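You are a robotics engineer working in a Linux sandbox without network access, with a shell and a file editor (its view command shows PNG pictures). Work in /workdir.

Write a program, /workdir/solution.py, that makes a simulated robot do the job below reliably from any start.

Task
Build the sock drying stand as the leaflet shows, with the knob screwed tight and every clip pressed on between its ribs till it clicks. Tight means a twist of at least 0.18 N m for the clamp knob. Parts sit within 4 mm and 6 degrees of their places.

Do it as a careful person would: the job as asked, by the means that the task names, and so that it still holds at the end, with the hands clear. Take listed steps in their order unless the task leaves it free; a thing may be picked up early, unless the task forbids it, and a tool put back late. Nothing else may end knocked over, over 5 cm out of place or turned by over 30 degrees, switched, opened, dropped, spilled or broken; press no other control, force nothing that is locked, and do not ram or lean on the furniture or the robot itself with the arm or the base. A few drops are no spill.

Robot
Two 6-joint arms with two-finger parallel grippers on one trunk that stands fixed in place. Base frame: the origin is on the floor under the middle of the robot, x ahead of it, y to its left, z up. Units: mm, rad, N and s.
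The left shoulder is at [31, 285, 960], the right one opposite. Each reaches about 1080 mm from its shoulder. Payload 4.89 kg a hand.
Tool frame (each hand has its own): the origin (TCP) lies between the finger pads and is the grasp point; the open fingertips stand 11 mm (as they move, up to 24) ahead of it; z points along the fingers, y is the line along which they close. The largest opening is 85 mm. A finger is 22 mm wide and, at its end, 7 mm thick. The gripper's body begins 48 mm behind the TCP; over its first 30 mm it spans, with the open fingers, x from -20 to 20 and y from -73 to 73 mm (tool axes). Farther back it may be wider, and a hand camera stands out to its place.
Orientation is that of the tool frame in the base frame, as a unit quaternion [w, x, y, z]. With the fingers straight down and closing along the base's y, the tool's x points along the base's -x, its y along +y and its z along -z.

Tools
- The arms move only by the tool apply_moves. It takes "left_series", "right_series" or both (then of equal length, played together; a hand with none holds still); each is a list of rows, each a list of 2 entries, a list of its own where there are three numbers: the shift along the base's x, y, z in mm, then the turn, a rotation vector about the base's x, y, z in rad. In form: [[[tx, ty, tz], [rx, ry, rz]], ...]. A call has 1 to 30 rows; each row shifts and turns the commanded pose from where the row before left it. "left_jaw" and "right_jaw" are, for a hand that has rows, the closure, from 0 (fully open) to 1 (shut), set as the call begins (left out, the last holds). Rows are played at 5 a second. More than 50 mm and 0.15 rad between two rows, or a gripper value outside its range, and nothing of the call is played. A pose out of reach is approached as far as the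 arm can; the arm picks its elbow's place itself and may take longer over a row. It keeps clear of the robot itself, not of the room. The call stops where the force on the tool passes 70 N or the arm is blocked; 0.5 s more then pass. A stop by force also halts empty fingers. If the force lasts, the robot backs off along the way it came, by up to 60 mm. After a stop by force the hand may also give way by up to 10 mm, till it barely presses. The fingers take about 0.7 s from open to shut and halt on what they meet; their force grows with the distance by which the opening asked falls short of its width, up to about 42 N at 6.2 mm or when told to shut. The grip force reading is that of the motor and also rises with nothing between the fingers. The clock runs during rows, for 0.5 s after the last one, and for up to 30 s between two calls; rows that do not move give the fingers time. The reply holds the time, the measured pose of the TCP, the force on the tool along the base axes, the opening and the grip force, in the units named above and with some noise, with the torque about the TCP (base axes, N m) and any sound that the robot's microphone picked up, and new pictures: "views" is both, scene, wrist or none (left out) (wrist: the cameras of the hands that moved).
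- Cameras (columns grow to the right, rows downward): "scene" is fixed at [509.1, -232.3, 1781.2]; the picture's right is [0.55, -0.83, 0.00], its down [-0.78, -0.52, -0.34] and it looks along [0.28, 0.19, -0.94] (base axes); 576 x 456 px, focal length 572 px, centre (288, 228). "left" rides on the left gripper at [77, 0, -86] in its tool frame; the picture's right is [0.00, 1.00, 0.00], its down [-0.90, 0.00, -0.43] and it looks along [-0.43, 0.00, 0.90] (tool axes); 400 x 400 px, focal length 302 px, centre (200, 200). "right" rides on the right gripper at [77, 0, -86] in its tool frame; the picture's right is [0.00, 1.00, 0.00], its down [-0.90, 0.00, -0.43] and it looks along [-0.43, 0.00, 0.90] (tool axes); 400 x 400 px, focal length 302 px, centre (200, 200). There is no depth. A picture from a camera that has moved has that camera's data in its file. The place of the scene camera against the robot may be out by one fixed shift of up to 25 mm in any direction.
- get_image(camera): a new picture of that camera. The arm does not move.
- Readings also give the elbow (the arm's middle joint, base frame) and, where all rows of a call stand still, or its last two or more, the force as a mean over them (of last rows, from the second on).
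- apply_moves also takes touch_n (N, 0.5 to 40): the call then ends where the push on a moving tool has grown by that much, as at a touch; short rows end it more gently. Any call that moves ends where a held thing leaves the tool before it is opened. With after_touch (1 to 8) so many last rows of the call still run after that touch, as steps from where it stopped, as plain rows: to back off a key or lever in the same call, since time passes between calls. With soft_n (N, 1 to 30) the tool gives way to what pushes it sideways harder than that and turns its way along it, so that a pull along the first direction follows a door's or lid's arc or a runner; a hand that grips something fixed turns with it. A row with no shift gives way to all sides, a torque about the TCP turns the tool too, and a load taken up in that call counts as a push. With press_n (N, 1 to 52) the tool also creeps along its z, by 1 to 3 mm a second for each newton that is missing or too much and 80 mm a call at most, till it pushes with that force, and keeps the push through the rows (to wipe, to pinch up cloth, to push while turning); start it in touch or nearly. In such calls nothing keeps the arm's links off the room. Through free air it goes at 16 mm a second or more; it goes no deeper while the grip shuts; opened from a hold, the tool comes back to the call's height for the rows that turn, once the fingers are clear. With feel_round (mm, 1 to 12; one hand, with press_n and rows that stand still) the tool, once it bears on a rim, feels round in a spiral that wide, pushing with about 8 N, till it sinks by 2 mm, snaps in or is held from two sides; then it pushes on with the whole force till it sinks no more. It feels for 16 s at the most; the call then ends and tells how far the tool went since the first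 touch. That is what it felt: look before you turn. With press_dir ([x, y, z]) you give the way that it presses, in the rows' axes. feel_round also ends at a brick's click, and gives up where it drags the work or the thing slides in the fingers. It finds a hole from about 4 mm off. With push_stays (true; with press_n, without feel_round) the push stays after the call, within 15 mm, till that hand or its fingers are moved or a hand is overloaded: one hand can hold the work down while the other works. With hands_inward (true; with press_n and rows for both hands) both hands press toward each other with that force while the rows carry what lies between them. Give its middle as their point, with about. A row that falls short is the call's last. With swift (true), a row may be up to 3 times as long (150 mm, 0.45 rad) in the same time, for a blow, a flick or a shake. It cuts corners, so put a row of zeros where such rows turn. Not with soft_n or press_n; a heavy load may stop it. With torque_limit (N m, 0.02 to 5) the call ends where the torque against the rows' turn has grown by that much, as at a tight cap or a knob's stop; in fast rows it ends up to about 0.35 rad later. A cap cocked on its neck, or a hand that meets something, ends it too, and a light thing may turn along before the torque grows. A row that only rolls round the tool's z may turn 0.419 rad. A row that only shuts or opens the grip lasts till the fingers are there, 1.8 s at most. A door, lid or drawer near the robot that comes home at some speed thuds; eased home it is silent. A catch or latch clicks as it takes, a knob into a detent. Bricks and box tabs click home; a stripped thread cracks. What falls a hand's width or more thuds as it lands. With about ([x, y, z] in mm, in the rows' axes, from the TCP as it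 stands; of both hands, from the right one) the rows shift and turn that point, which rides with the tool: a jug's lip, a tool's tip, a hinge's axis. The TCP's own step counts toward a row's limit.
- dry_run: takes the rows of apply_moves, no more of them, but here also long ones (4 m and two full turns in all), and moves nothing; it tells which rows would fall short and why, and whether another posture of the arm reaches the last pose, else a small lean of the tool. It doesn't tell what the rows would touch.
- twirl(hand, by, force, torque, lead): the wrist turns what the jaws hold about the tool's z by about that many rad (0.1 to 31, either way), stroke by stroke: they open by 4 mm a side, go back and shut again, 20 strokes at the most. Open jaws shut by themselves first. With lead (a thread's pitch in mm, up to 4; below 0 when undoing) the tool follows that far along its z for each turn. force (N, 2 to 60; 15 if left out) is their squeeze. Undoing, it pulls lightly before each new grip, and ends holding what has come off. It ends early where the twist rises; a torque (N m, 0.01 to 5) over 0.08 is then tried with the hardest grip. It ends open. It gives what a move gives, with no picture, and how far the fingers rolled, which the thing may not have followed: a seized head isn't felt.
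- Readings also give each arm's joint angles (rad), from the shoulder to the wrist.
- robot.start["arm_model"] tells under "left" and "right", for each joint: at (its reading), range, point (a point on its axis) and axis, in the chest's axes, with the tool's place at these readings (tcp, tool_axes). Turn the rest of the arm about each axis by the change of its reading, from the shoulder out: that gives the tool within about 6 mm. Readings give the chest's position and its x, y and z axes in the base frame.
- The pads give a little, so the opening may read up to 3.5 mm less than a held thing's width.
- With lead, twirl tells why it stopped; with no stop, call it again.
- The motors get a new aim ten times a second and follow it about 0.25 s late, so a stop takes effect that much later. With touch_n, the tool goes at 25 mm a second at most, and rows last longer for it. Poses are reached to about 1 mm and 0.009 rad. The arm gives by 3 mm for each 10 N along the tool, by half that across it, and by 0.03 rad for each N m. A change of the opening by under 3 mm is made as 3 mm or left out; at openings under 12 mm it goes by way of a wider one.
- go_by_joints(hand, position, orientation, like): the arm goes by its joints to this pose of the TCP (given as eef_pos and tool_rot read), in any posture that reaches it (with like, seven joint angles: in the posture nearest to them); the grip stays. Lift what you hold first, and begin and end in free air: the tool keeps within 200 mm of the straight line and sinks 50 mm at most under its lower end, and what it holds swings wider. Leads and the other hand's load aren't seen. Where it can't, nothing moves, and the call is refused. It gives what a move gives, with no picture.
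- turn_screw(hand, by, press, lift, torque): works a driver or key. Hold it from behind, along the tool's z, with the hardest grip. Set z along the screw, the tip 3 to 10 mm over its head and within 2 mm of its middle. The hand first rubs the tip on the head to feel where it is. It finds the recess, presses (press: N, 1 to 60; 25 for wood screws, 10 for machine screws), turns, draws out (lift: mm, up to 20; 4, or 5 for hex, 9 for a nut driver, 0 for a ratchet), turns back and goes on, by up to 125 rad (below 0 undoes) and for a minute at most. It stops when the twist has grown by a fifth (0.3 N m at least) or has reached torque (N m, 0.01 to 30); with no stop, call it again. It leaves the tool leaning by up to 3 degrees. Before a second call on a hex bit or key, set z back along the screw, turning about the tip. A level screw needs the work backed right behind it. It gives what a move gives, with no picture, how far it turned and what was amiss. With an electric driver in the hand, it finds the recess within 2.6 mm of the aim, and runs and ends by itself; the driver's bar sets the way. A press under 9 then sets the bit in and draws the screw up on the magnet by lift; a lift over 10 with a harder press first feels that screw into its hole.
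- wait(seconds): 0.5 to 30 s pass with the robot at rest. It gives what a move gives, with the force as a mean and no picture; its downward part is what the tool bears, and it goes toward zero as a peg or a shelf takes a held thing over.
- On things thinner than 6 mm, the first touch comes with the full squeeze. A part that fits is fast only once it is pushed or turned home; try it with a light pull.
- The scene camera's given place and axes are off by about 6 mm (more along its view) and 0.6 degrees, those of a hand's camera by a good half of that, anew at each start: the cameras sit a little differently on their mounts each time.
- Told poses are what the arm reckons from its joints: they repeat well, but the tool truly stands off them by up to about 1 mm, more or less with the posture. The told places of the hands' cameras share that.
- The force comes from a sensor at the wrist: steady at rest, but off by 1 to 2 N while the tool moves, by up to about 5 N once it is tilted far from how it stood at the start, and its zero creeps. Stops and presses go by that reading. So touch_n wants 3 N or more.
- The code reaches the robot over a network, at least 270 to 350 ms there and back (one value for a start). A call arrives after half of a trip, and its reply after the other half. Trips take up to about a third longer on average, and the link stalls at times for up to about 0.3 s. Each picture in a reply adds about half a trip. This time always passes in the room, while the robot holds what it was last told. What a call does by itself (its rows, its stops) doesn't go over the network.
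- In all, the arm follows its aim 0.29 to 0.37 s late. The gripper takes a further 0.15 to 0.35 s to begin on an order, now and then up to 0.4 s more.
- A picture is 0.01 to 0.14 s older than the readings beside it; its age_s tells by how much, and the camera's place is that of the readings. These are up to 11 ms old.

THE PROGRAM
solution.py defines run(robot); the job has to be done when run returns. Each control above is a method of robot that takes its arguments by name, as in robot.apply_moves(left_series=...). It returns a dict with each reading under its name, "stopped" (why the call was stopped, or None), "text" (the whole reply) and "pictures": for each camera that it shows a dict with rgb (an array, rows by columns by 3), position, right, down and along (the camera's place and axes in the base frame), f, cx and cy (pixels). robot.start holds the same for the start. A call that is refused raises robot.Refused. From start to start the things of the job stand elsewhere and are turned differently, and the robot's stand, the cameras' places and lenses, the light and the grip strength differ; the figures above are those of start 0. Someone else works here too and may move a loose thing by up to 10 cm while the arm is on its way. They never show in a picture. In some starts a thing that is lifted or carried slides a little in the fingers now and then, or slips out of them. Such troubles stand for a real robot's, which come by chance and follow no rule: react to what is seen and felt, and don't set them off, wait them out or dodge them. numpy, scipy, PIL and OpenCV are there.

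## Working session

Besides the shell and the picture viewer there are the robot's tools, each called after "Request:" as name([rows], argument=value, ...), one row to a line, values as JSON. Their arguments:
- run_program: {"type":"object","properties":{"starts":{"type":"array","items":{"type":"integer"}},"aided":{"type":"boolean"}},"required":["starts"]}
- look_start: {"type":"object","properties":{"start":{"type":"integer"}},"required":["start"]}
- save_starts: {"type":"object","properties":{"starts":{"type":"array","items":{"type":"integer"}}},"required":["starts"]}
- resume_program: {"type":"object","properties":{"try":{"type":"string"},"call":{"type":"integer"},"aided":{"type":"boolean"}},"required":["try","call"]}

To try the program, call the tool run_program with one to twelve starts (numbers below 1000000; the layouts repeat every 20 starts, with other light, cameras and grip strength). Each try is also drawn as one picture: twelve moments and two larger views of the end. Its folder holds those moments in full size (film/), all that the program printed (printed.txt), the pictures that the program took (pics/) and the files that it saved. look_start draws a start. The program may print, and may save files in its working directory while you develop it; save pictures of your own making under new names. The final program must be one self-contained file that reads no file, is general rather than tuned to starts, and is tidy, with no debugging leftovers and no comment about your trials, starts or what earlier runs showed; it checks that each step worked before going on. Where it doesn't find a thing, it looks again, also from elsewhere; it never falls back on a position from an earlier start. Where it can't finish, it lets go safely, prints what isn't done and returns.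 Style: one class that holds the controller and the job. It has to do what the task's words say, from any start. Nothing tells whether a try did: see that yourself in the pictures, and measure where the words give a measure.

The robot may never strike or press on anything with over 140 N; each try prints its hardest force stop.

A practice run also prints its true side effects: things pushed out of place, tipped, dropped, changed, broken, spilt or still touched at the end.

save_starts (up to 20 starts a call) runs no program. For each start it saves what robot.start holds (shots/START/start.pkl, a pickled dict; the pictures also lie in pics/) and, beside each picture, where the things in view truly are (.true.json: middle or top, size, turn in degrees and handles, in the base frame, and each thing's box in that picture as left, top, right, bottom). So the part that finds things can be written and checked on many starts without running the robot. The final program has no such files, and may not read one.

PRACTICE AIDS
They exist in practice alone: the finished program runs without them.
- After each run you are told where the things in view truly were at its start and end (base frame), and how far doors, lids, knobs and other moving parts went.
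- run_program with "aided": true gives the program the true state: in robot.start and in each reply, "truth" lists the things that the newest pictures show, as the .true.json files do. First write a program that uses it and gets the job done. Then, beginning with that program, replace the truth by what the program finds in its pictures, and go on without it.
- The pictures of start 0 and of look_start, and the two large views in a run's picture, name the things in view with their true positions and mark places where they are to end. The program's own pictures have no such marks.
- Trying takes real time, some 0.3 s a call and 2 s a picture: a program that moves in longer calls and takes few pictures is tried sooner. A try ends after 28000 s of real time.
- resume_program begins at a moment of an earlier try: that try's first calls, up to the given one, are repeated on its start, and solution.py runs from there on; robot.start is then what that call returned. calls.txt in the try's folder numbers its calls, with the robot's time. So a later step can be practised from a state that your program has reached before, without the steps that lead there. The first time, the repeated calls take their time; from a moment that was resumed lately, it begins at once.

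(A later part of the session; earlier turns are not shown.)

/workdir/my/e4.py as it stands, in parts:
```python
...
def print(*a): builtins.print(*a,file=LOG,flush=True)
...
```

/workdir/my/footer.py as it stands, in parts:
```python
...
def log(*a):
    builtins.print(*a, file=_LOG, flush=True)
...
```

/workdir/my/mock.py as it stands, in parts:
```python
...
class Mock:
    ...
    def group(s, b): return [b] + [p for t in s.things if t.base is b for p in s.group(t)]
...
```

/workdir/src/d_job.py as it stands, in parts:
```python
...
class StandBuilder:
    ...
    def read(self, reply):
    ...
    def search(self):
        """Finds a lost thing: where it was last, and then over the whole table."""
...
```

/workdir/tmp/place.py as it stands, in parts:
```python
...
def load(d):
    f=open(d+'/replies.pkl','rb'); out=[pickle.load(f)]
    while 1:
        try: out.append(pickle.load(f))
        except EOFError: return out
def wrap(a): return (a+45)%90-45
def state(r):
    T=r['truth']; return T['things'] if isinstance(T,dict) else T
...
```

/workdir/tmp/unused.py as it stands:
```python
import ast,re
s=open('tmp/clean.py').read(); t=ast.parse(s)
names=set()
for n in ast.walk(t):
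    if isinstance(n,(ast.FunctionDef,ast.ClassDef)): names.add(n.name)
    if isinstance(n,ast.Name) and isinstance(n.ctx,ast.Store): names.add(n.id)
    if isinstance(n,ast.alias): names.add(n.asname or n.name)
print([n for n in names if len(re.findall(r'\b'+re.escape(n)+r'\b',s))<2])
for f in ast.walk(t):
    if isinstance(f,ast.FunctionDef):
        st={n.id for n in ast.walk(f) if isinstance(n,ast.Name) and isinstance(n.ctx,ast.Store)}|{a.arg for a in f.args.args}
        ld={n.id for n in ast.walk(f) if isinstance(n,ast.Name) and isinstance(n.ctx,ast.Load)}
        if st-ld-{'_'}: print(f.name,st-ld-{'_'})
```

```bash
cd /workdir; export OPENBLAS_NUM_THREADS=1; cat tmp/place.py | cut -c1-240; cat tmp/place2.py | cut -c1-240; for s in 424 431 430; do echo == $s; python tmp/place2.py $s | cut -c1-170 | tail -22; done
```

```text
import pickle,sys,glob,re,numpy as np
def load(d):
    f=open(d+'/replies.pkl','rb'); out=[pickle.load(f)]
    while 1:
        try: out.append(pickle.load(f))
        except EOFError: return out
def wrap(a): return (a+45)%90-45
def state(r):
    T=r['truth']; return T['things'] if isinstance(T,dict) else T
for run in sys.argv[1:]:
  for d in sorted(glob.glob(f'runs/{run}_start*')):
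    rs=load(d); L=open(d+'/log.txt').read().split('\n')
    try: i=next(k for k,l in enumerate(L) if l.startswith('tighten'))
    except StopIteration: continue
    n0=int(next(re.match(r'\s+#(\d+)',l).group(1) for l in L[i:] if re.match(r'\s+#(\d+)',l)))
    n1=next(n for n in range(n0,len(rs)) if rs[n].get('pictures'))
    nb=next(n for n in range(n0,0,-1) if rs[n].get('pictures'))
    ne=next(n for n in range(len(rs)-1,0,-1) if rs[n].get('pictures'))
    out=[]; last={}
    for n in range(1,ne+1):
        if not rs[n].get('truth'): continue
        for t in state(rs[n]):
            k=t['name']
            if 'hub' in k or 'foot' in k or 'pole' in k: last[k.split()[-1]]=t
        if 'hub' in last:
          for t in state(rs[n]):
            if t['centre'][2]>930 and ('stand arm' in t['name'] or 'yellow' in t['name']) and t['centre'][2]<957:
                v=np.subtract(t['centre'],last['hub']['centre']); q=int(round((np.degrees(np.arctan2(v[1],v[0]))+13)/90))%4
                last[t['name'][0]+str(q)]=t
        if n in (nb,n1,ne):
            f=last['foot']['yaw']
            out.append(f"f{wrap(f):.0f} p{wrap(last['pole']['yaw']-f):+.0f} h{wrap(last['hub']['yaw']-f):+.0f} a"+''.join(f"{wrap(last['s%d'%q]['yaw']-f):+.0f}" if 's%d'%q in last else ' ?' for q in range(4)))
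    e=[]
    for q in range(4):
        if 'y%d'%q in last:
            v=np.subtract(last['y%d'%q]['centre'],last['foot']['centre'])[:2]; a=np.radians(wrap(np.degrees(np.arctan2(v[1],v[0]))-f)); e.append(round(float(128.4*a),1))
    print(d[5:],' | '.join(out),e,'***' if e and max(map(abs,e))>4 else '')
import pickle,sys,glob,re,numpy as np
exec(open('tmp/place.py').read().split('for run in')[0])
d=sorted(glob.glob(f'runs/*_start{sys.argv[1]}'))[-1]
rs=load(d); L=open(d+'/log.txt').read().split('\n')
i=next(k for k,l in enumerate(L) if l.startswith('tighten'))
n0=int(next(re.match(r'\s+#(\d+)',l).group(1) for l in L[i:] if re.match(r'\s+#(\d+)',l)))
last={}; prev=None
for n in range(1,len(rs)):
    r=rs[n]
    if not r.get('truth'): continue
    for t in state(r):
        k=t['name']
        if 'hub' in k or 'foot' in k or 'pole' in k: last[k.split()[-1]]=t
    if 'hub' not in last: continue
    now=set()
    for t in state(r):
        if 930<t['centre'][2]<957 and 'stand arm' in t['name']:
            v=np.subtract(t['centre'],last['hub']['centre']); q=int(round((np.degrees(np.arctan2(v[1],v[0]))+13)/90))%4
            last['s%d'%q]=t; now.add(q)
    if n<n0: continue
    f=last['foot']['yaw']
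    s=f"f{wrap(f):.0f} p{wrap(last['pole']['yaw']+13):+.0f} h{wrap(last['hub']['yaw']+13):+.0f} a"+''.join(f"{wrap(last['s%d'%q]['yaw']+13):+.0f}" for q in range(4))+f" hubxy{np.subtract(last['hub']['centre'],last['foot']['centre'])[:2]}"
    h='left' if 'left_series' in r['args'] else 'right'
    v=np.subtract(r[h+'_eef_pos'],last['foot']['centre']); q=int(round((np.degrees(np.arctan2(v[1],v[0]))+13)/90))%4
    a=np.radians(-13+90*q); out=np.array([np.cos(a),np.sin(a),0]); tan=np.cross([0,0,1],out)
    F=np.array(r[h+'_contact_force'])
    if s!=prev or 'press_n' in r['args']: print(n,s,f"| arm{q} r{v@out:.0f} t{v@tan:+.1f} z{r[h+'_eef_pos'][2]:.0f} Ft{F@tan:+.1f} Fz{F[2]:.0f} Tz{r[h+'_wrist_torque'][2]} o{r[h+'_opening']}",'PRESS' if 'press_n' in r['args'] else '')
    prev=s
== 424
268 f-13 p+0 h-1 a+0+0-2+0 hubxy[0. 0.] | arm0 r124 t-0.9 z979 Ft+2.1 Fz18 Tz-0.12 o21.2 PRESS
284 f-13 p+0 h+0 a+0+0-1+1 hubxy[ 0. -1.] | arm3 r127 t+1.8 z986 Ft-0.1 Fz2 Tz-0.03 o21.2 
285 f-13 p+1 h+0 a+0+1-1+1 hubxy[ 0. -1.] | arm3 r129 t+1.9 z982 Ft-0.7 Fz18 Tz0.0 o21.2 PRESS
286 f-13 p+1 h+0 a+0+0-1+1 hubxy[ 0. -2.] | arm3 r129 t+1.9 z984 Ft-0.2 Fz-0 Tz-0.03 o39.1 
302 f-13 p+0 h+0 a+0+0-1+1 hubxy[0. 2.] | arm1 r110 t+0.5 z982 Ft-0.2 Fz2 Tz0.04 o21.2 
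303 f-13 p+0 h-1 a+0+0-1+0 hubxy[1. 4.] | arm1 r113 t+0.8 z979 Ft-0.0 Fz19 Tz-0.03 o21.2 PRESS
304 f-13 p+0 h-1 a+0+0-2+0 hubxy[0. 2.] | arm1 r110 t+0.6 z982 Ft-0.0 Fz1 Tz0.02 o21.2 
305 f-13 p+0 h-1 a+0+0-2+0 hubxy[1. 3.] | arm1 r113 t+0.4 z983 Ft-0.1 Fz-0 Tz0.03 o21.2 
306 f-13 p+0 h-1 a+0+0-2+0 hubxy[1. 4.] | arm1 r114 t+0.3 z979 Ft+0.0 Fz19 Tz0.05 o21.2 PRESS
307 f-13 p+0 h-1 a+0+0-2+0 hubxy[1. 3.] | arm1 r112 t+0.0 z981 Ft-0.3 Fz1 Tz0.04 o21.2 
308 f-13 p+0 h+0 a+0+0-1+1 hubxy[0. 0.] | arm1 r109 t+0.5 z982 Ft-0.5 Fz2 Tz0.03 o21.2 
309 f-13 p+0 h+0 a+0+1-1+1 hubxy[0. 3.] | arm1 r111 t+1.5 z980 Ft-0.2 Fz18 Tz-0.02 o21.2 PRESS
310 f-13 p+0 h-1 a+0+0-2+0 hubxy[0. 0.] | arm1 r108 t+0.5 z983 Ft-0.0 Fz1 Tz0.02 o21.2 
311 f-13 p+0 h-1 a+0+0-2+0 hubxy[0. 2.] | arm1 r110 t+0.4 z983 Ft-0.1 Fz-0 Tz0.03 o21.2 
312 f-13 p+0 h-1 a+0+0-2+0 hubxy[1. 4.] | arm1 r113 t+0.6 z978 Ft+0.4 Fz29 Tz0.0 o21.2 PRESS
313 f-13 p+0 h-1 a+0+1-2+0 hubxy[1. 4.] | arm1 r110 t+0.9 z981 Ft-0.4 Fz0 Tz0.03 o21.2 
315 f-13 p+0 h-1 a+0+0-2+0 hubxy[1. 4.] | arm1 r115 t+0.1 z978 Ft-0.8 Fz29 Tz0.04 o21.2 PRESS
316 f-13 p+0 h+0 a+0+1-2+1 hubxy[0. 1.] | arm1 r115 t+0.6 z980 Ft-0.7 Fz-0 Tz0.06 o21.2 
317 f-13 p+0 h+0 a+0+1-2+1 hubxy[0. 0.] | arm1 r112 t+0.3 z981 Ft-0.7 Fz0 Tz0.05 o21.2 
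318 f-13 p+0 h-1 a+0+1-2+0 hubxy[1. 4.] | arm1 r117 t+0.8 z974 Ft-0.6 Fz26 Tz-0.01 o21.2 PRESS
319 f-13 p+0 h-1 a+0+1-2+0 hubxy[1. 3.] | arm1 r117 t+0.4 z975 Ft-0.6 Fz0 Tz0.06 o39.1 
320 f-13 p+0 h-1 a+0+1-2+0 hubxy[0. 0.] | arm1 r82 t+1.6 z1008 Ft+0.3 Fz0 Tz-0.01 o39.1 
== 431
208 f-13 p+0 h-1 a-1-1-2-1 hubxy[-2.  0.] | arm2 r96 t-2.9 z979 Ft+0.4 Fz29 Tz-0.15 o21.3 PRESS
209 f-13 p+0 h-1 a-1-1-2-1 hubxy[1. 0.] | arm2 r92 t-2.5 z984 Ft-0.4 Fz1 Tz-0.09 o21.3 
210 f-13 p+0 h-1 a-1-1-2-1 hubxy[0. 0.] | arm2 r97 t-2.3 z984 Ft+0.0 Fz0 Tz-0.05 o21.3 
211 f-13 p+0 h-1 a-1-1-2-1 hubxy[-2.  1.] | arm2 r101 t-3.6 z979 Ft+1.4 Fz29 Tz-0.11 o21.3 PRESS
212 f-13 p+0 h-1 a+0-1-2-1 hubxy[1. 0.] | arm2 r97 t-2.2 z984 Ft-0.5 Fz0 Tz-0.09 o21.3 
214 f-13 p+0 h-1 a-1-1-2-1 hubxy[-2.  1.] | arm2 r98 t-3.0 z979 Ft+0.5 Fz29 Tz-0.18 o21.3 PRESS
215 f-13 p+0 h-1 a+0-1-2-1 hubxy[1. 0.] | arm2 r94 t-2.8 z984 Ft-0.3 Fz0 Tz-0.08 o21.3 
217 f-13 p+0 h-1 a-1-1-2-1 hubxy[-2.  1.] | arm2 r91 t-2.6 z975 Ft+0.7 Fz23 Tz-0.08 o21.3 PRESS
218 f-13 p+0 h-1 a-1-1-2-1 hubxy[-3.  1.] | arm2 r92 t-2.4 z976 Ft-0.0 Fz1 Tz-0.08 o39.3 
233 f-13 p+0 h-1 a+1-1-2-1 hubxy[-3.  1.] | arm0 r50 t-0.4 z983 Ft+0.5 Fz3 Tz-0.11 o21.3 
234 f-13 p+0 h-1 a+1-1-2-1 hubxy[-2.  0.] | arm0 r51 t-0.5 z981 Ft+0.3 Fz18 Tz-0.11 o21.3 PRESS
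235 f-13 p+0 h-1 a+1-1-2-1 hubxy[0. 0.] | arm0 r51 t-0.4 z981 Ft+0.2 Fz1 Tz-0.1 o39.3 
244 f-13 p+0 h-1 a+1-1-2-1 hubxy[-2.  1.] | arm2 r131 t-5.0 z976 Ft+0.4 Fz18 Tz-0.03 o21.3 PRESS
245 f-13 p+0 h-1 a+1-1-2-1 hubxy[-3.  1.] | arm2 r132 t-4.7 z977 Ft-0.3 Fz-0 Tz0.03 o39.3 
253 f-13 p+0 h-1 a+1-1-2-1 hubxy[-2.  1.] | arm0 r120 t+1.1 z984 Ft+0.1 Fz2 Tz-0.01 o21.3 
254 f-13 p+0 h-1 a+1-1-2+0 hubxy[0. 0.] | arm0 r123 t+0.5 z980 Ft+0.7 Fz17 Tz-0.04 o21.3 PRESS
255 f-13 p+1 h-1 a+1+0-2+0 hubxy[0. 0.] | arm0 r123 t+1.0 z980 Ft+0.2 Fz1 Tz-0.03 o39.3 
263 f-13 p+1 h-1 a+1+0-2+0 hubxy[ 0. -2.] | arm3 r130 t+0.6 z981 Ft-0.5 Fz1 Tz0.03 o21.3 
264 f-13 p+0 h-1 a+1-1-2+0 hubxy[ 1. -3.] | arm3 r132 t+1.8 z977 Ft-1.1 Fz18 Tz0.09 o21.3 PRESS
265 f-13 p+0 h-1 a+0-1-2+0 hubxy[ 0. -3.] | arm3 r132 t+1.5 z978 Ft-0.3 Fz-0 Tz0.02 o39.3 
273 f-13 p+0 h-1 a+0-1-2+0 hubxy[ 0. -2.] | arm1 r127 t-3.2 z984 Ft+0.4 Fz1 Tz0.02 o21.3 
274 f-13 p+0 h-1 a+0-1-2+0 hubxy[0. 0.] | arm1 r130 t-2.8 z980 Ft-0.3 Fz17 Tz0.02 o21.3 PRESS
== 430
173 f-13 p+2 h+1 a+1+1+1+1 hubxy[ 1. -1.] | arm3 r75 t+2.0 z980 Ft-0.9 Fz20 Tz0.08 o21.1 PRESS
174 f-13 p+2 h+0 a+0+1+1+1 hubxy[0. 0.] | arm3 r75 t+1.8 z980 Ft+0.6 Fz1 Tz0.02 o39.1 
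182 f-13 p+1 h+0 a+0+1+0+1 hubxy[0. 1.] | arm1 r71 t+0.8 z983 Ft+0.3 Fz2 Tz0.01 o21.1 
183 f-13 p+1 h+0 a+0+1+0+1 hubxy[0. 1.] | arm1 r73 t+0.8 z981 Ft-0.1 Fz19 Tz0.01 o21.1 PRESS
184 f-13 p+1 h+0 a+0+1+0+1 hubxy[0. 0.] | arm1 r73 t+0.5 z982 Ft+0.0 Fz1 Tz-0.02 o39.1 
185 f-13 p+1 h+0 a+0+1+0+1 hubxy[0. 1.] | arm1 r72 t+1.3 z1018 Ft+0.0 Fz0 Tz-0.02 o39.1 
199 f-13 p+1 h+0 a+0+1+0+1 hubxy[0. 0.] | arm2 r71 t-0.7 z982 Ft+0.5 Fz3 Tz-0.01 o21.1 
200 f-13 p+1 h+0 a+0+1+0+0 hubxy[0. 1.] | arm2 r71 t-1.7 z980 Ft+0.9 Fz19 Tz-0.04 o21.1 PRESS
201 f-13 p+1 h+0 a+0+1+0+1 hubxy[0. 0.] | arm2 r71 t-1.5 z981 Ft+0.9 Fz0 Tz0.0 o39.1 
217 f-13 p+1 h-1 a-1+0-1+0 hubxy[0. 0.] | arm0 r68 t-1.1 z983 Ft-1.2 Fz2 Tz0.06 o21.1 
218 f-13 p+1 h-1 a-1+0-1+0 hubxy[1. 0.] | arm0 r69 t-0.9 z981 Ft-1.8 Fz18 Tz0.06 o21.1 PRESS
219 f-13 p+1 h-1 a-1+0-1+0 hubxy[0. 0.] | arm0 r68 t-1.0 z981 Ft-0.8 Fz0 Tz0.04 o39.1 
228 f-13 p+1 h+0 a+0+0+0+0 hubxy[0. 0.] | arm3 r127 t+0.2 z982 Ft+0.4 Fz2 Tz0.0 o21.1 
229 f-13 p+1 h+0 a+0+1+0+1 hubxy[ 0. -3.] | arm3 r130 t+1.4 z979 Ft-1.4 Fz19 Tz0.06 o21.1 PRESS
230 f-13 p+1 h+0 a+0+1+0+1 hubxy[-1. -3.] | arm3 r130 t+1.1 z980 Ft-0.0 Fz0 Tz0.01 o39.1 
238 f-13 p+0 h-1 a-1+1-1+0 hubxy[-1. -3.] | arm1 r122 t+0.6 z984 Ft-0.1 Fz2 Tz-0.04 o21.1 
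239 f-13 p+0 h-1 a-1+0-1+0 hubxy[-1.  1.] | arm1 r126 t+1.3 z979 Ft+0.1 Fz17 Tz-0.08 o21.1 PRESS
240 f-13 p+0 h-1 a-1+0-1+0 hubxy[0. 0.] | arm1 r126 t+0.9 z980 Ft+0.5 Fz1 Tz-0.06 o39.1 
257 f-13 p+0 h-1 a-1+0-1+0 hubxy[-2.  1.] | arm2 r147 t-3.8 z981 Ft+1.3 Fz1 Tz0.07 o21.1 
258 f-13 p+0 h-1 a-1+1-1+0 hubxy[-3.  1.] | arm2 r150 t-3.6 z976 Ft+0.5 Fz18 Tz0.09 o21.1 PRESS
275 f-13 p+0 h-1 a-1+0-1+0 hubxy[-2.  1.] | arm0 r108 t-2.5 z985 Ft+0.7 Fz2 Tz-0.06 o21.1 
276 f-13 p+0 h-1 a-1+1-1+0 hubxy[0. 0.] | arm0 r111 t-2.7 z980 Ft+1.1 Fz17 Tz-0.06 o21.1 PRESS
```

```bash
cd /workdir; export OPENBLAS_NUM_THREADS=1; cat > tmp/pr.py <<'EOF'
import glob,re,sys,collections
cnt=collections.Counter()
for run in sys.argv[1:]:
  for d in sorted(glob.glob(f'runs/{run}_start*')):
    L=open(d+'/log.txt').read().split('\n'); n=0; plan=held=''; stand=[]
    for l in L:
        if l.startswith('carry_out'): plan=l; n=0
        if l.startswith('  see_held'): held=l; stand=[]; n=0
        if l.startswith('  refit'): stand.append(l)
        if "'press_n'" in l: n+=1; last=re.search(r'#(\d+)',l).group(1)
        if l.startswith('  click_on'):
            cnt[n]+=1
            if n>3:
                e=lambda s:re.search(r'err(\[.*?\])',s).group(1) if 'err' in s else ''
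                print(d[-3:],'#'+last,n,'True' in l,held.split()[1].split('@')[0],'held',e(held),held.split()[-1],re.search(r'(left|right) w\d+ dir\[.*?\]',plan).group(0),re.search(r'seat@\[.*?\]',plan).group(0),'hub',[e(s) for s in stand if 'hub' in s][:1])
print(sorted(cnt.items()))
EOF
python tmp/pr.py 021 022 023 024 | cut -c1-200
```

```text
357 #330 6 True yellow held [-1.0, -0.0, 2.2] tilt0/1 right w21 dir[-0.0, 0.87, -0.5] seat@[829.0, -80.0, 922.0] hub ['[-0.2, -0.2, -0.2]']
363 #226 9 False yellow held [-0.9, 2.2, 0.9] tilt1/0 right w21 dir[0.23, 0.44, -0.87] seat@[788.0, 122.0, 922.0] hub ['[0.3, -0.5, -0.2]']
363 #291 9 True yellow held [-0.1, 0.4, 2.4] tilt0/0 right w21 dir[0.43, 0.75, -0.5] seat@[882.0, -31.0, 922.0] hub ['[0.8, -0.6, -0.1]']Traceback (most recent call last):
  File "/workdir/tmp/pr.py", line 5, in <module>
    L=open(d+'/log.txt').read().split('\n'); n=0; plan=held=''; stand=[]
      ~~~~^^^^^^^^^^^^^^
FileNotFoundError: [Errno 2] No such file or directory: 'runs/022_start400/log.txt'
```

```bash
cd /workdir; export OPENBLAS_NUM_THREADS=1; python tmp/pr.py 018 023 024 | cut -c1-200; awk '/#30[01] /,/#320 /' runs/024_start424/log.txt | sed 's/ *\(right\|left\) joints allow.*\]//; s/stopped in row.*/ST/' | cut -c1-170
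```

```text
345 #273 9 False blue held [-0.5, 0.5, 0.9] tilt0/5 right w21 dir[0.44, 0.75, -0.5] seat@[695.0, -116.0, 920.0] hub ['[-1.7, 1.8, -0.1]']
346 #493 9 True yellow held [-2.3, 1.3, 2.3] tilt1/0 right w21 dir[0.0, 0.87, -0.5] seat@[838.0, -86.0, 922.0] hub ['[-1.0, 0.8, -0.2]']
347 #337 9 False yellow held [0.5, -1.0, -0.3] tilt0/2 right w21 dir[-0.15, 0.85, -0.5] seat@[843.0, -74.0, 922.0] hub ['[-0.4, 1.0, -0.2]']
347 #368 9 True yellow held [1.3, -0.1, -0.9] tilt1/4 right w21 dir[-0.15, 0.85, -0.5] seat@[843.0, -74.0, 922.0] hub ['[-0.2, 0.2, -0.1]']
416 #198 4 True blue held [0.5, -1.1, -0.0] tilt1/1 right w21 dir[-0.02, 0.26, -0.97] seat@[651.0, -29.0, 921.0] hub ['[1.2, -1.6, -0.1]']
416 #277 9 False yellow held [-0.9, -0.4, 1.8] tilt0/1 right w21 dir[0.75, 0.43, -0.5] seat@[597.0, -18.0, 922.0] hub ['[0.6, -1.0, -0.1]']
416 #299 6 True yellow held [-3.0, -0.3, -3.5] tilt32/17 right w21 dir[0.75, 0.43, -0.5] seat@[597.0, -18.0, 922.0] hub ['[0.1, -1.5, -0.1]']
420 #291 5 True yellow held [0.3, 0.7, 1.2] tilt0/0 right w21 dir[0.0, 0.87, -0.5] seat@[688.0, -172.0, 923.0] hub ['[1.7, 3.9, -0.2]']
424 #318 6 True yellow held [1.5, -0.4, -0.4] tilt1/4 right w21 dir[-0.0, 0.87, -0.5] seat@[752.0, 79.0, 920.0] hub ['[1.4, -0.6, -0.2]']
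431 #217 7 True blue held [1.1, -0.2, -2.3] tilt0/0 right w21 dir[0.14, 0.85, -0.5] seat@[651.0, -40.0, 919.0] hub ['[-1.3, 0.9, -0.1]']
433 #195 6 True blue held [0.1, -0.6, -0.2] tilt1/0 right w21 dir[-0.07, 0.25, -0.97] seat@[648.0, -44.0, 920.0] hub ['[1.4, -1.1, 0.0]']
[(0, 46), (1, 183), (2, 13), (3, 1), (4, 1), (5, 1), (6, 3), (7, 1), (9, 5)]
    #300 t977.3 cpu0.6 r n3 {} p[743.8, 59.8, 1040.3] F[0.6, 3.0, 0.3] Tz0.0 o21.2 g37.2
    #301 t979.1 cpu0.0 r n4 {'touch_n': 4.5} p[744.9, 59.7, 1028.0] F[0.9, 2.8, 0.3] Tz0.04 o21.2 g36.5
    #302 t984.5 cpu0.0 r n22 {'touch_n': 4.5} p[744.3, 60.6, 981.8] F[1.0, 3.4, 1.8] Tz0.04 o21.2 g36.6 ST
  push_home yellow@[749.0, 76.0, 921.0] -> True err[-2.7, -3.5, -69.5] yaw78/-104.0 tilt0/4
    #303 t986.5 cpu0.0 r n5 {'press_n': 20, 'press_dir': [0, 0, -1]} p[744.6, 63.1, 978.9] F[2.7, 11.6, 19.0] Tz-0.03 o21.2 g36.9
    #304 t987.9 cpu0.0 r n2 {} p[744.1, 60.2, 982.3] F[0.8, 3.3, 0.7] Tz0.02 o21.2 g36.4
    #305 t989.3 cpu0.0 r n2 {} p[745.0, 63.0, 982.6] F[0.8, 3.0, -0.1] Tz0.03 o21.2 g37.1
    #306 t991.3 cpu0.0 r n5 {'press_n': 20, 'press_dir': [0, 0, -1]} p[745.4, 64.3, 978.9] F[0.9, 4.0, 19.3] Tz0.05 o21.2 g36.5
    #307 t992.7 cpu0.0 r n2 {} p[745.3, 62.6, 981.4] F[1.1, 3.4, 0.9] Tz0.04 o21.2 g36.4
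    #308 t994.1 cpu0.0 r n2 {} p[744.0, 59.4, 982.4] F[1.6, 4.7, 2.4] Tz0.03 o21.2 g37.3
    #309 t996.1 cpu0.0 r n5 {'press_n': 20, 'press_dir': [0, 0, -1]} p[743.6, 61.9, 979.9] F[3.0, 12.1, 18.2] Tz-0.02 o21.2 g36.4
    #310 t997.5 cpu0.0 r n2 {} p[743.9, 58.8, 983.1] F[0.7, 2.9, 0.9] Tz0.02 o21.2 g37.1
    #311 t998.9 cpu0.0 r n2 {} p[744.4, 60.5, 983.3] F[0.8, 3.0, -0.1] Tz0.03 o21.2 g36.9
    #312 t1001.0 cpu0.0 r n5 {'press_n': 32, 'press_dir': [0, 0, -1]} p[744.8, 63.1, 978.0] F[1.8, 9.6, 29.2] Tz0.0 o21.2 g37.2
    #313 t1002.4 cpu0.0 r n2 {} p[743.9, 60.6, 980.9] F[1.1, 2.8, 0.1] Tz0.03 o21.2 g37.3
    #314 t1003.8 cpu0.0 r n2 {} p[745.4, 65.0, 981.3] F[1.7, 2.9, -0.2] Tz0.09 o21.2 g36.7
    #315 t1005.8 cpu0.0 r n5 {'press_n': 32, 'press_dir': [0, 0, -1]} p[745.8, 65.2, 977.6] F[1.8, 4.2, 29.3] Tz0.04 o21.2 g36.7
    #316 t1007.2 cpu0.0 r n2 {} p[745.3, 65.1, 980.5] F[1.3, 2.5, -0.2] Tz0.06 o21.2 g37.1
    #317 t1008.6 cpu0.0 r n2 {} p[744.9, 62.4, 981.2] F[1.6, 4.0, 0.4] Tz0.05 o21.2 g36.6
    #318 t1010.6 cpu0.0 r n5 {'press_n': 32, 'press_dir': [0, 0, -1]} p[745.5, 67.1, 973.8] F[4.4, 16.4, 26.1] Tz-0.01 o21.2 g36.4 | heard: snap
  click_on yellow@[751.0, 85.0, 914.0] arm@[726.0, -30.0, 954.0] -> True err[-1.0, 3.9, -77.0] yaw78/-104.0 tilt2/4
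    #319 t1013.1 cpu0.0 r n1 {'right_jaw': 0.54} p[745.9, 66.8, 975.2] F[1.3, 2.8, 0.1] Tz0.06 o39.1 g0.2
    #320 t1015.3 cpu0.0 r n6 {'views': 'wrist'} p[736.8, 32.9, 1007.7] F[0.5, 3.6, 0.4] Tz-0.01 o39.1 g0.1
```

```bash
cd /workdir; export OPENBLAS_NUM_THREADS=1; cat > tmp/pl3.py <<'EOF'
import pickle,sys,glob,re,numpy as np
runs=sys.argv[1:]; sys.argv=sys.argv[:1]
exec(open('tmp/place.py').read().split('for run in')[0])
rows=[]
for d in [d for run in runs for d in sorted(glob.glob(f'runs/{run}_start*'))]:
    rs=load(d); L=open(d+'/log.txt').read().split('\n')
    if not any(l.startswith('tighten') for l in L): continue
    last={}; S={}
    for n in range(1,len(rs)):
        r=rs[n]
        for t in state(r) if r.get('truth') else []:
            k=t['name']
            if 'hub' in k or 'foot' in k or 'pole' in k: last[k.split()[-1]]=t
        if 'hub' in last:
          for t in state(r) if r.get('truth') else []:
            if 930<t['centre'][2]<957 and 'stand arm' in t['name']:
                v=np.subtract(t['centre'],last['hub']['centre']); last[int(round((np.degrees(np.arctan2(v[1],v[0]))+13)/90))%4]=t
        S[n]=dict(last)
    n=0; clip=None
    for l in L:
        if m:=re.match(r'\s+#(\d+)',l): n=int(m.group(1))
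        if l.startswith('  see_held') and ('blue' in l or 'yellow' in l): clip=dict(kind=l.split()[1][0],view=n,held=np.array(eval(re.search(r'err(\[.*?\])',l).group(1))) if 'err' in l else np.zeros(3))
        if l.startswith('  push_home') and clip: clip['touch']=n
        if l.startswith('  click_on') and clip and 'True' in l:
            r=rs[n]; h='left' if 'left_series' in r['args'] else 'right'; c=np.array(S[n]['foot']['centre']); f=wrap(S[n]['foot']['yaw'])
            v=np.subtract(r[h+'_eef_pos'],c); q=int(round((np.degrees(np.arctan2(v[1],v[0]))+13)/90))%4
            a=np.radians(f+90*q); tan=np.array([-np.sin(a),np.cos(a),0]); R=72.4 if clip['kind']=='b' else 128.4
            T=lambda k:float((np.array(rs[k][h+'_eef_pos'])-c)@tan)
            A=lambda k:wrap(S[k][q]['yaw']-f); O=lambda k:np.mean([wrap(S[k][j]['yaw']-f) for j in range(4) if j!=q])
            rows.append((d[-3:],h[0],clip['kind'],q,R*np.radians(A(clip['view'])),T(clip['touch']-2),T(clip['touch']),T(n),R*np.radians(A(n+2)),A(n+2)-A(clip['view']),O(n+2)-O(clip['view']),np.array(r[h+'_contact_force'])@tan,clip['held']@tan))
            clip=None
import collections
G=collections.defaultdict(list)
for r in rows: G[r[1:4]].append(r[4:])
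print('arm_before aim touch click arm_after dArm dOthers Ft helderr')
for k in sorted(G): print(k,len(G[k]),np.mean(G[k],0).round(1),np.std(G[k],0).round(1))
X=np.array([r[4:] for r in rows]); print('aim-before',(X[:,1]-X[:,0]).std(),'touch-aim',(X[:,2]-X[:,1]).std(),'click-touch',(X[:,3]-X[:,2]).std(),'after-click',(X[:,4]-X[:,3]).std(),'after-before',(X[:,4]-X[:,0]).std())
print(np.corrcoef(np.column_stack([X[:,1]-X[:,0],X[:,3]-X[:,1],X[:,4]-X[:,0],X[:,5]-X[:,6],X[:,7]]).T).round(2))
EOF
python tmp/pl3.py 023 024 | cut -c1-200
```

```text
arm_before aim touch click arm_after dArm dOthers Ft helderr
('l', 'b', 0) 3 [ 0.4  0.1 -0.2 -0.2 -0.8 -1.  -0.3 -1.  -0.1] [0.6 0.6 0.9 0.8 0.6 0.  0.5 0.7 0.2]
('l', 'b', 1) 1 [ 1.3  0.8  1.2  1.2  1.3  0.   0.3 -0.  -0.2] [0. 0. 0. 0. 0. 0. 0. 0. 0.]
('l', 'b', 3) 1 [ 1.3  1.7  0.9  0.9  1.3  0.   0.  -0.8  0. ] [0. 0. 0. 0. 0. 0. 0. 0. 0.]
('l', 'y', 1) 2 [ 1.1  1.4  1.3  0.3  0.  -0.5 -0.5  0.3 -0.3] [1.1 0.7 0.4 0.6 0.  0.5 0.5 0.8 0.4]
('l', 'y', 2) 1 [-2.2 -3.9 -3.8 -3.6 -2.2  0.   0.3  0.5  0.5] [0. 0. 0. 0. 0. 0. 0. 0. 0.]
('r', 'b', 0) 20 [ 0.3  0.   0.3  0.1  0.4  0.  -0.1  0.1  0. ] [1.3 0.8 0.8 0.9 0.8 0.7 0.5 0.8 0.4]
('r', 'b', 1) 22 [ 0.8  0.4  0.2  0.2  0.5 -0.2 -0.3  0.3  0.1] [1.2 1.3 1.4 1.3 1.4 0.6 0.4 0.6 1.1]
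('r', 'b', 2) 23 [ 0.5 -0.1 -0.5 -0.8 -0.  -0.4 -0.2  0.6 -0.3] [1.  1.3 1.3 1.4 1.4 0.8 0.4 1.1 0.8]
('r', 'b', 3) 22 [ 0.6  0.4  0.6  1.   0.9  0.2  0.1 -0.8 -0.1] [1.2 1.1 1.3 1.4 1.3 0.5 0.4 1.  1.1]
('r', 'y', 0) 23 [ 0.  -0.3 -0.1 -0.6 -0.3 -0.1  0.   0.2  0. ] [2.1 1.2 1.4 1.5 1.8 0.4 0.3 1.1 0.5]
('r', 'y', 1) 21 [ 0.7  0.4  0.3  0.6  1.1  0.1 -0.1 -0.2 -0. ] [2.1 1.9 2.1 2.  2.3 0.6 0.5 0.7 1. ]
('r', 'y', 2) 22 [-0.3 -0.9 -1.2 -1.9 -1.1 -0.4 -0.2  0.6 -0.3] [2.6 2.3 2.4 2.5 2.5 0.6 0.3 0.6 1.1]
('r', 'y', 3) 23 [ 0.4  0.1  0.4  1.1  1.2  0.3  0.1 -0.8 -0.2] [1.8 1.5 1.7 1.8 1.7 0.5 0.3 0.8 1. ]
aim-before 0.9117091707788155 touch-aim 0.5892802914905795 click-touch 0.5620332794995118 after-click 0.8069672911757869 after-before 1.111912442891927
[[ 1.   -0.12  0.59  0.41  0.03]
 [-0.12  1.    0.41  0.29 -0.44]
 [ 0.59  0.41  1.    0.75 -0.13]
 [ 0.41  0.29  0.75  1.   -0.07]
 [ 0.03 -0.44 -0.13 -0.07  1.  ]]
```

```bash
cd /workdir && ls && wc -l src/*.py && cat build.sh && diff -q solution.py runs/024_start422/solution.py; awk 'length>120' src/*.py | head; python tmp/unused.py 2>&1 | head -20
```

```text
__pycache__
build.sh
my
pics
runs
shots
solution.py
src
start0
tmp
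   213 src/a_geom.py
   484 src/b_vision.py
   363 src/c_plan.py
   977 src/d_job.py
  2037 total
#!/bin/sh
# usage: build.sh [dev]
cd /workdir; cat src/[a-d]_*.py > tmp/clean.py
if [ "$1" = dev ]; then cat tmp/clean.py my/footer.py > solution.py; else cp tmp/clean.py solution.py; fi
python3 -m py_compile solution.py && wc -l solution.py
['run', '__init__']
hold {'angles', 'beyond', 'width', 'camera', 'cost', 'closing', 'toward', 'bite', 'final', 'limit'}
```

```bash
cd /workdir && grep -n "def \|^class " src/d_job.py
```

```text
17:def by_cost(options):
21:def matches(result):
25:def between_pads(arm):
29:def station(arm, kind, at, grasp, things):
40:def seat_station(arm, kind, at, grasp, things):
53:class StandBuilder:
56:    def __init__(self, robot):
72:    def read(self, reply):
82:    def other(self, arm):
86:    def spheres(arm):
89:    def of_kind(self, *kinds):
92:    def loose(self, *kinds):
95:    def built(self, *kinds):
98:    def borne_by(self, base):
102:    def displace(self, base, motion):
106:    def lose(self, *things):
110:    def doubt(self, point, radius):
113:    def whim(self):
119:    def move(self, arm, tools=(), opening=None, still=1, look=False, **options):
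144:    def feel_along(self, arm, *tools, step=5.0):
150:    def travel(self, arm, tool, opening=None, lead=None, look=True):
165:    def back_off(self, arm, upward=False):
175:    def park(self, arm):
179:    def use(self, arm):
185:    def survey(self):
209:    def look_at(self, point, distance, arms=None, drawback=lambda eye: 0):
230:    def second_look(self, first, part):
234:        def sameness(eye):
241:    def search(self):
272:    def found_seated(self, part):
287:    def restore(self, thing, at):
295:    def refit(self, view, thing, spread, frame=None, starts=(), hiding=()):
303:    def see_lying(self, view, part, spread=ON_TABLE):
310:    def shows_gone(self, view, thing):
315:    def see_socket(self, arm):
325:    def see_held(self, view, arm, suspect=False):
339:    def see_stand(self, view):
354:    def fit_seated(self, view, part):
358:    def shows_seated(self, view, part):
365:    def picks(self, part, at, arms=None):
377:    def free_seats(self, kind):
388:    def seatings(self, seats, arm, grasp, start):
394:    def plan_direct(self, part, at):
408:    def plan_handover(self, part, at):
428:    def meetings(kind, giver, grasp, taker, take, places, costs, things):
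446:    def awkwardness(self, points):
452:    def free_spots(self, part, arm):
467:    def set_down_poses(self, part, arm):
475:    def plan_set_down(self, part, picks, suits=None):
502:    def plan_rake(self, part, suits=None):
522:    def plan(self, kind):
524:        def one_step_left(part, at):
527:        def within_grasp(part, at):
550:    def off_track(self, points, site=None):
555:    def choose_site(self):
571:    def out_of_the_way(self, part, at):
582:    def reach_in(self, arm, part, tool):
590:    def take(self, arm, part, grasp):
611:    def release(self, arm):
620:    def carry_out(self, plan):
644:    def rake(self, plan):
656:    def hand_over(self, giver, plan, lead):
678:    def set_down(self, arm, at, lead=None):
693:    def seat_part(self, arm, option, lead):
726:    def push_home(self, arm, tool):
756:    def press(self, arm, force):
760:    def ease_off(self, arm, lift=0.0):
765:    def click_on(self, arm, base):
777:    def slide_foot(self):
806:    def tighten(self):
838:    def roll(self, arm, tool, by, step, **options):
846:    def stroke(self, arm, tool, idle):
867:    def unwind(self, arm, tool, idle):
874:    def square_up(self, knob):
882:    def inspect(self):
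894:    def step(self):
919:    def clear_site(self):
931:    def put_away(self, arm):
941:    def let_go(self, arm):
948:    def attempt(self, action, *arguments):
957:    def build(self):
976:def run(robot):
```

```bash
cd /workdir && sed -n 1,16p src/d_job.py && sed -n 53,180p src/d_job.py
```

```text
# ---------------------------------------------------------------------------- the job

FINGERS_DOWN = tool_axes(-Z, Y)
CAMERA = (77, 0, -86)      # where a hand's camera rides, in tool axes
MOST_STEPS, MOST_SETBACKS = 120, 30
TIGHT = 0.25               # the twist (N m) that the knob is given, with a margin over the 0.18 asked for
STIFFNESS = 1.7            # the push (N) for each mm that the hand is held back from its aim
SWING = 2.8                # how far the wrist rolls to either side in a stroke
NUDGES = [pose(8 * way) for way in drum(1, (0,), 6)]
TURNS = [pose(rotation=angle * Z) for angle in (-0.2, 0.2, -0.4, 0.4, -0.6, 0.6, -0.8)]
SLIDES = [pose((x, 0, z)) for x, z in ((0, 6), (5, 4), (-5, 4), (7, 0), (-7, 0))]
SWINGS = [pose((0, 0, z), angle * Y) for z, angle in ((0, 0.2), (0, -0.2), (14, 0), (0, 0.4), (0, -0.4))]


class StandBuilder:
    """The controller and the job.  A step that fails raises RuntimeError, and the next one starts afresh."""

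    def __init__(self, robot):
        self.robot = robot
        self.arms = [make_arm(robot.start, hand) for hand in HANDS]
        self.things, self.lost = [], []
        self.in_vain, self.shunned = [], []    # poses of hands and parts, and places, that have come to nothing
        self.area = self.site = self.foot = self.busy = None
        self.squared = self.tight = self.inspected = False
        self.setbacks, self.screwed = 0, 0.0
        self.random = np.random.default_rng(0)
        for arm in self.arms:    # each arm works with the other one parked
            arm.parked = pose((520, -450 * arm.mirror[1], 1050), FINGERS_DOWN)
            self.other(arm).neighbour = body(arm, solve(arm, arm.parked), 85)[0]
        self.read(robot.start)

    # ------------------------------------------------------------------------ what is known

    def read(self, reply):
        self.reply = reply
        for arm in self.arms:
            w, *xyz = reply[f"{arm.name}_tool_rot"]
            arm.tool = pose(reply[f"{arm.name}_eef_pos"], Rotation.from_quat([*xyz, w]).as_matrix())
            arm.joints = np.delete(reply[f"{arm.name}_joint angles"], 2)
            arm.opening = reply[f"{arm.name}_opening"]
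            if arm.part:
                arm.part.pose = arm.tool @ inverse(arm.grasp.pose)

    def other(self, arm):
        return without(self.arms, arm)[0]

    @staticmethod
    def spheres(arm):
        return body(arm, arm.joints, arm.opening)[0]

    def of_kind(self, *kinds):
        return [thing for thing in self.things if thing.kind in kinds]

    def loose(self, *kinds):
        return [thing for thing in self.of_kind(*kinds or SEATS) if not thing.base]

    def built(self, *kinds):
        return [thing for kind in kinds for thing in self.of_kind(kind) if thing.base]

    def borne_by(self, base):
        """A part with all that it bears."""
        return [base] + [part for thing in self.things if thing.base is base for part in self.borne_by(thing)]

    def displace(self, base, motion):
        for thing in self.borne_by(base):
            thing.pose = motion @ thing.pose

    def lose(self, *things):
        self.things = without(self.things, *things)
        self.lost = without(self.lost, *things) + list(things)

    def doubt(self, point, radius):
        self.lose(*[part for part in self.loose() if distance_to(part, [point])[0] < radius])

    def whim(self):
        """A random cost that grows with the setbacks, so that what has failed is tried another way."""
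        return self.random.random() * min(self.setbacks, 4) * 0.5

    # ------------------------------------------------------------------------ moving

    def move(self, arm, tools=(), opening=None, still=1, look=False, **options):
        """Takes a hand through poses, one a row.  Gives its camera's view at the end, if asked to look."""
        tools = [arm.tool, *tools]
        tools = tools[1:] + tools[-1:] * still
        if opening is not None:
            options[f"{arm.name}_jaw"] = float(np.clip(1 - opening / 85, 0, 1))
        while tools:
            batch, tools = tools[:MOST_ROWS], tools[MOST_ROWS:]
            options[f"{arm.name}_series"] = [[(end - start)[:3, 3].tolist(), turn_between(start, end).round(6).tolist()]
                                             for start, end in zip([arm.tool, *batch], batch)]
            self.read(self.robot.apply_moves(views="wrist" if look and not tools else "none", **options))
            if arm.part and arm.part.kind in CLIPS:
                arm.part.clicked |= any(sound in self.reply["text"] for sound in ("snap", "click"))
            if arm.part and (arm.opening < arm.grasp.width - 5 or "left the tool" in (self.reply["stopped"] or "")):
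                part, arm.part = arm.part, None
                self.lose(part)
                raise RuntimeError(f"the {part.kind} slipped out of the hand")
            if self.reply["stopped"]:
                if not options.keys() & {"touch_n", "torque_limit", "press_n"}:
                    raise RuntimeError(self.reply["stopped"])
                break
        if look:
            return make_view(self.reply["pictures"][arm.name], arm.tool, arm.opening, arm.mount, arm.tint)
        return None

    def feel_along(self, arm, *tools, step=5.0):
        """Goes slowly by straight ways till a touch.  Gives how far short of the last pose it stopped."""
        way = [at for start, end in zip([arm.tool, *tools], tools) for at in straight(start, end, step)]
        self.move(arm, way, touch_n=4.5)
        return norm((arm.tool - tools[-1])[:3, 3])

    def travel(self, arm, tool, opening=None, lead=None, look=True):
        """Goes through free air to a pose, first straight to lead if that is given."""
        start, end = arm.joints if lead is None else solve(arm, lead), solve(arm, tool)
        load = arm.part and (arm.part.kind, inverse(arm.grasp.pose))
        find_way = functools.partial(
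            route, arm, start, end, without(self.things, arm.part), self.spheres(self.other(arm)),
            arm.opening if opening is None else (arm.opening, opening), load, load and self.area[0][0])
        way = not np.isnan([start, end]).any() and (find_way(FREE) or not load and find_way(FREE / 3))
        if not way:
            raise RuntimeError("there is no free way for the hand")
        view = self.move(arm, ([] if lead is None else straight(arm.tool, lead, 25)) + way, opening, 2 * look, look)
        if look and rows_needed([arm.tool, tool])[0] > 0.3:
            raise RuntimeError("the hand fell short")
        return view

    def back_off(self, arm, upward=False):
        """Takes a hand into free air: by choice up if it holds a part, else back along its fingers."""
        load = arm.part and (arm.part.kind, inverse(arm.grasp.pose))
        things, other = without(self.things, arm.part), self.spheres(self.other(arm))
        here = body(arm, arm.joints, arm.opening if load else ANY_OPENING, load)
        if clearance(here, things, other, CRUISE)[0] < FREE / 2:
            ways = (Z, -arm.tool[:3, 2])[::1 if load or upward else -1]
            ends = [way_out(arm, arm.tool, way, 24, things, arm.opening, load, other, 0) for way in ways]
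            self.feel_along(arm, next((end for end in ends if end is not None), shifted(arm.tool, 60 * ways[0])))

    def park(self, arm):
        if norm((arm.tool - arm.parked)[:3, 3]) > 30:
            self.travel(arm, arm.parked, look=False)

    def use(self, arm):
        self.park(self.other(arm))
```

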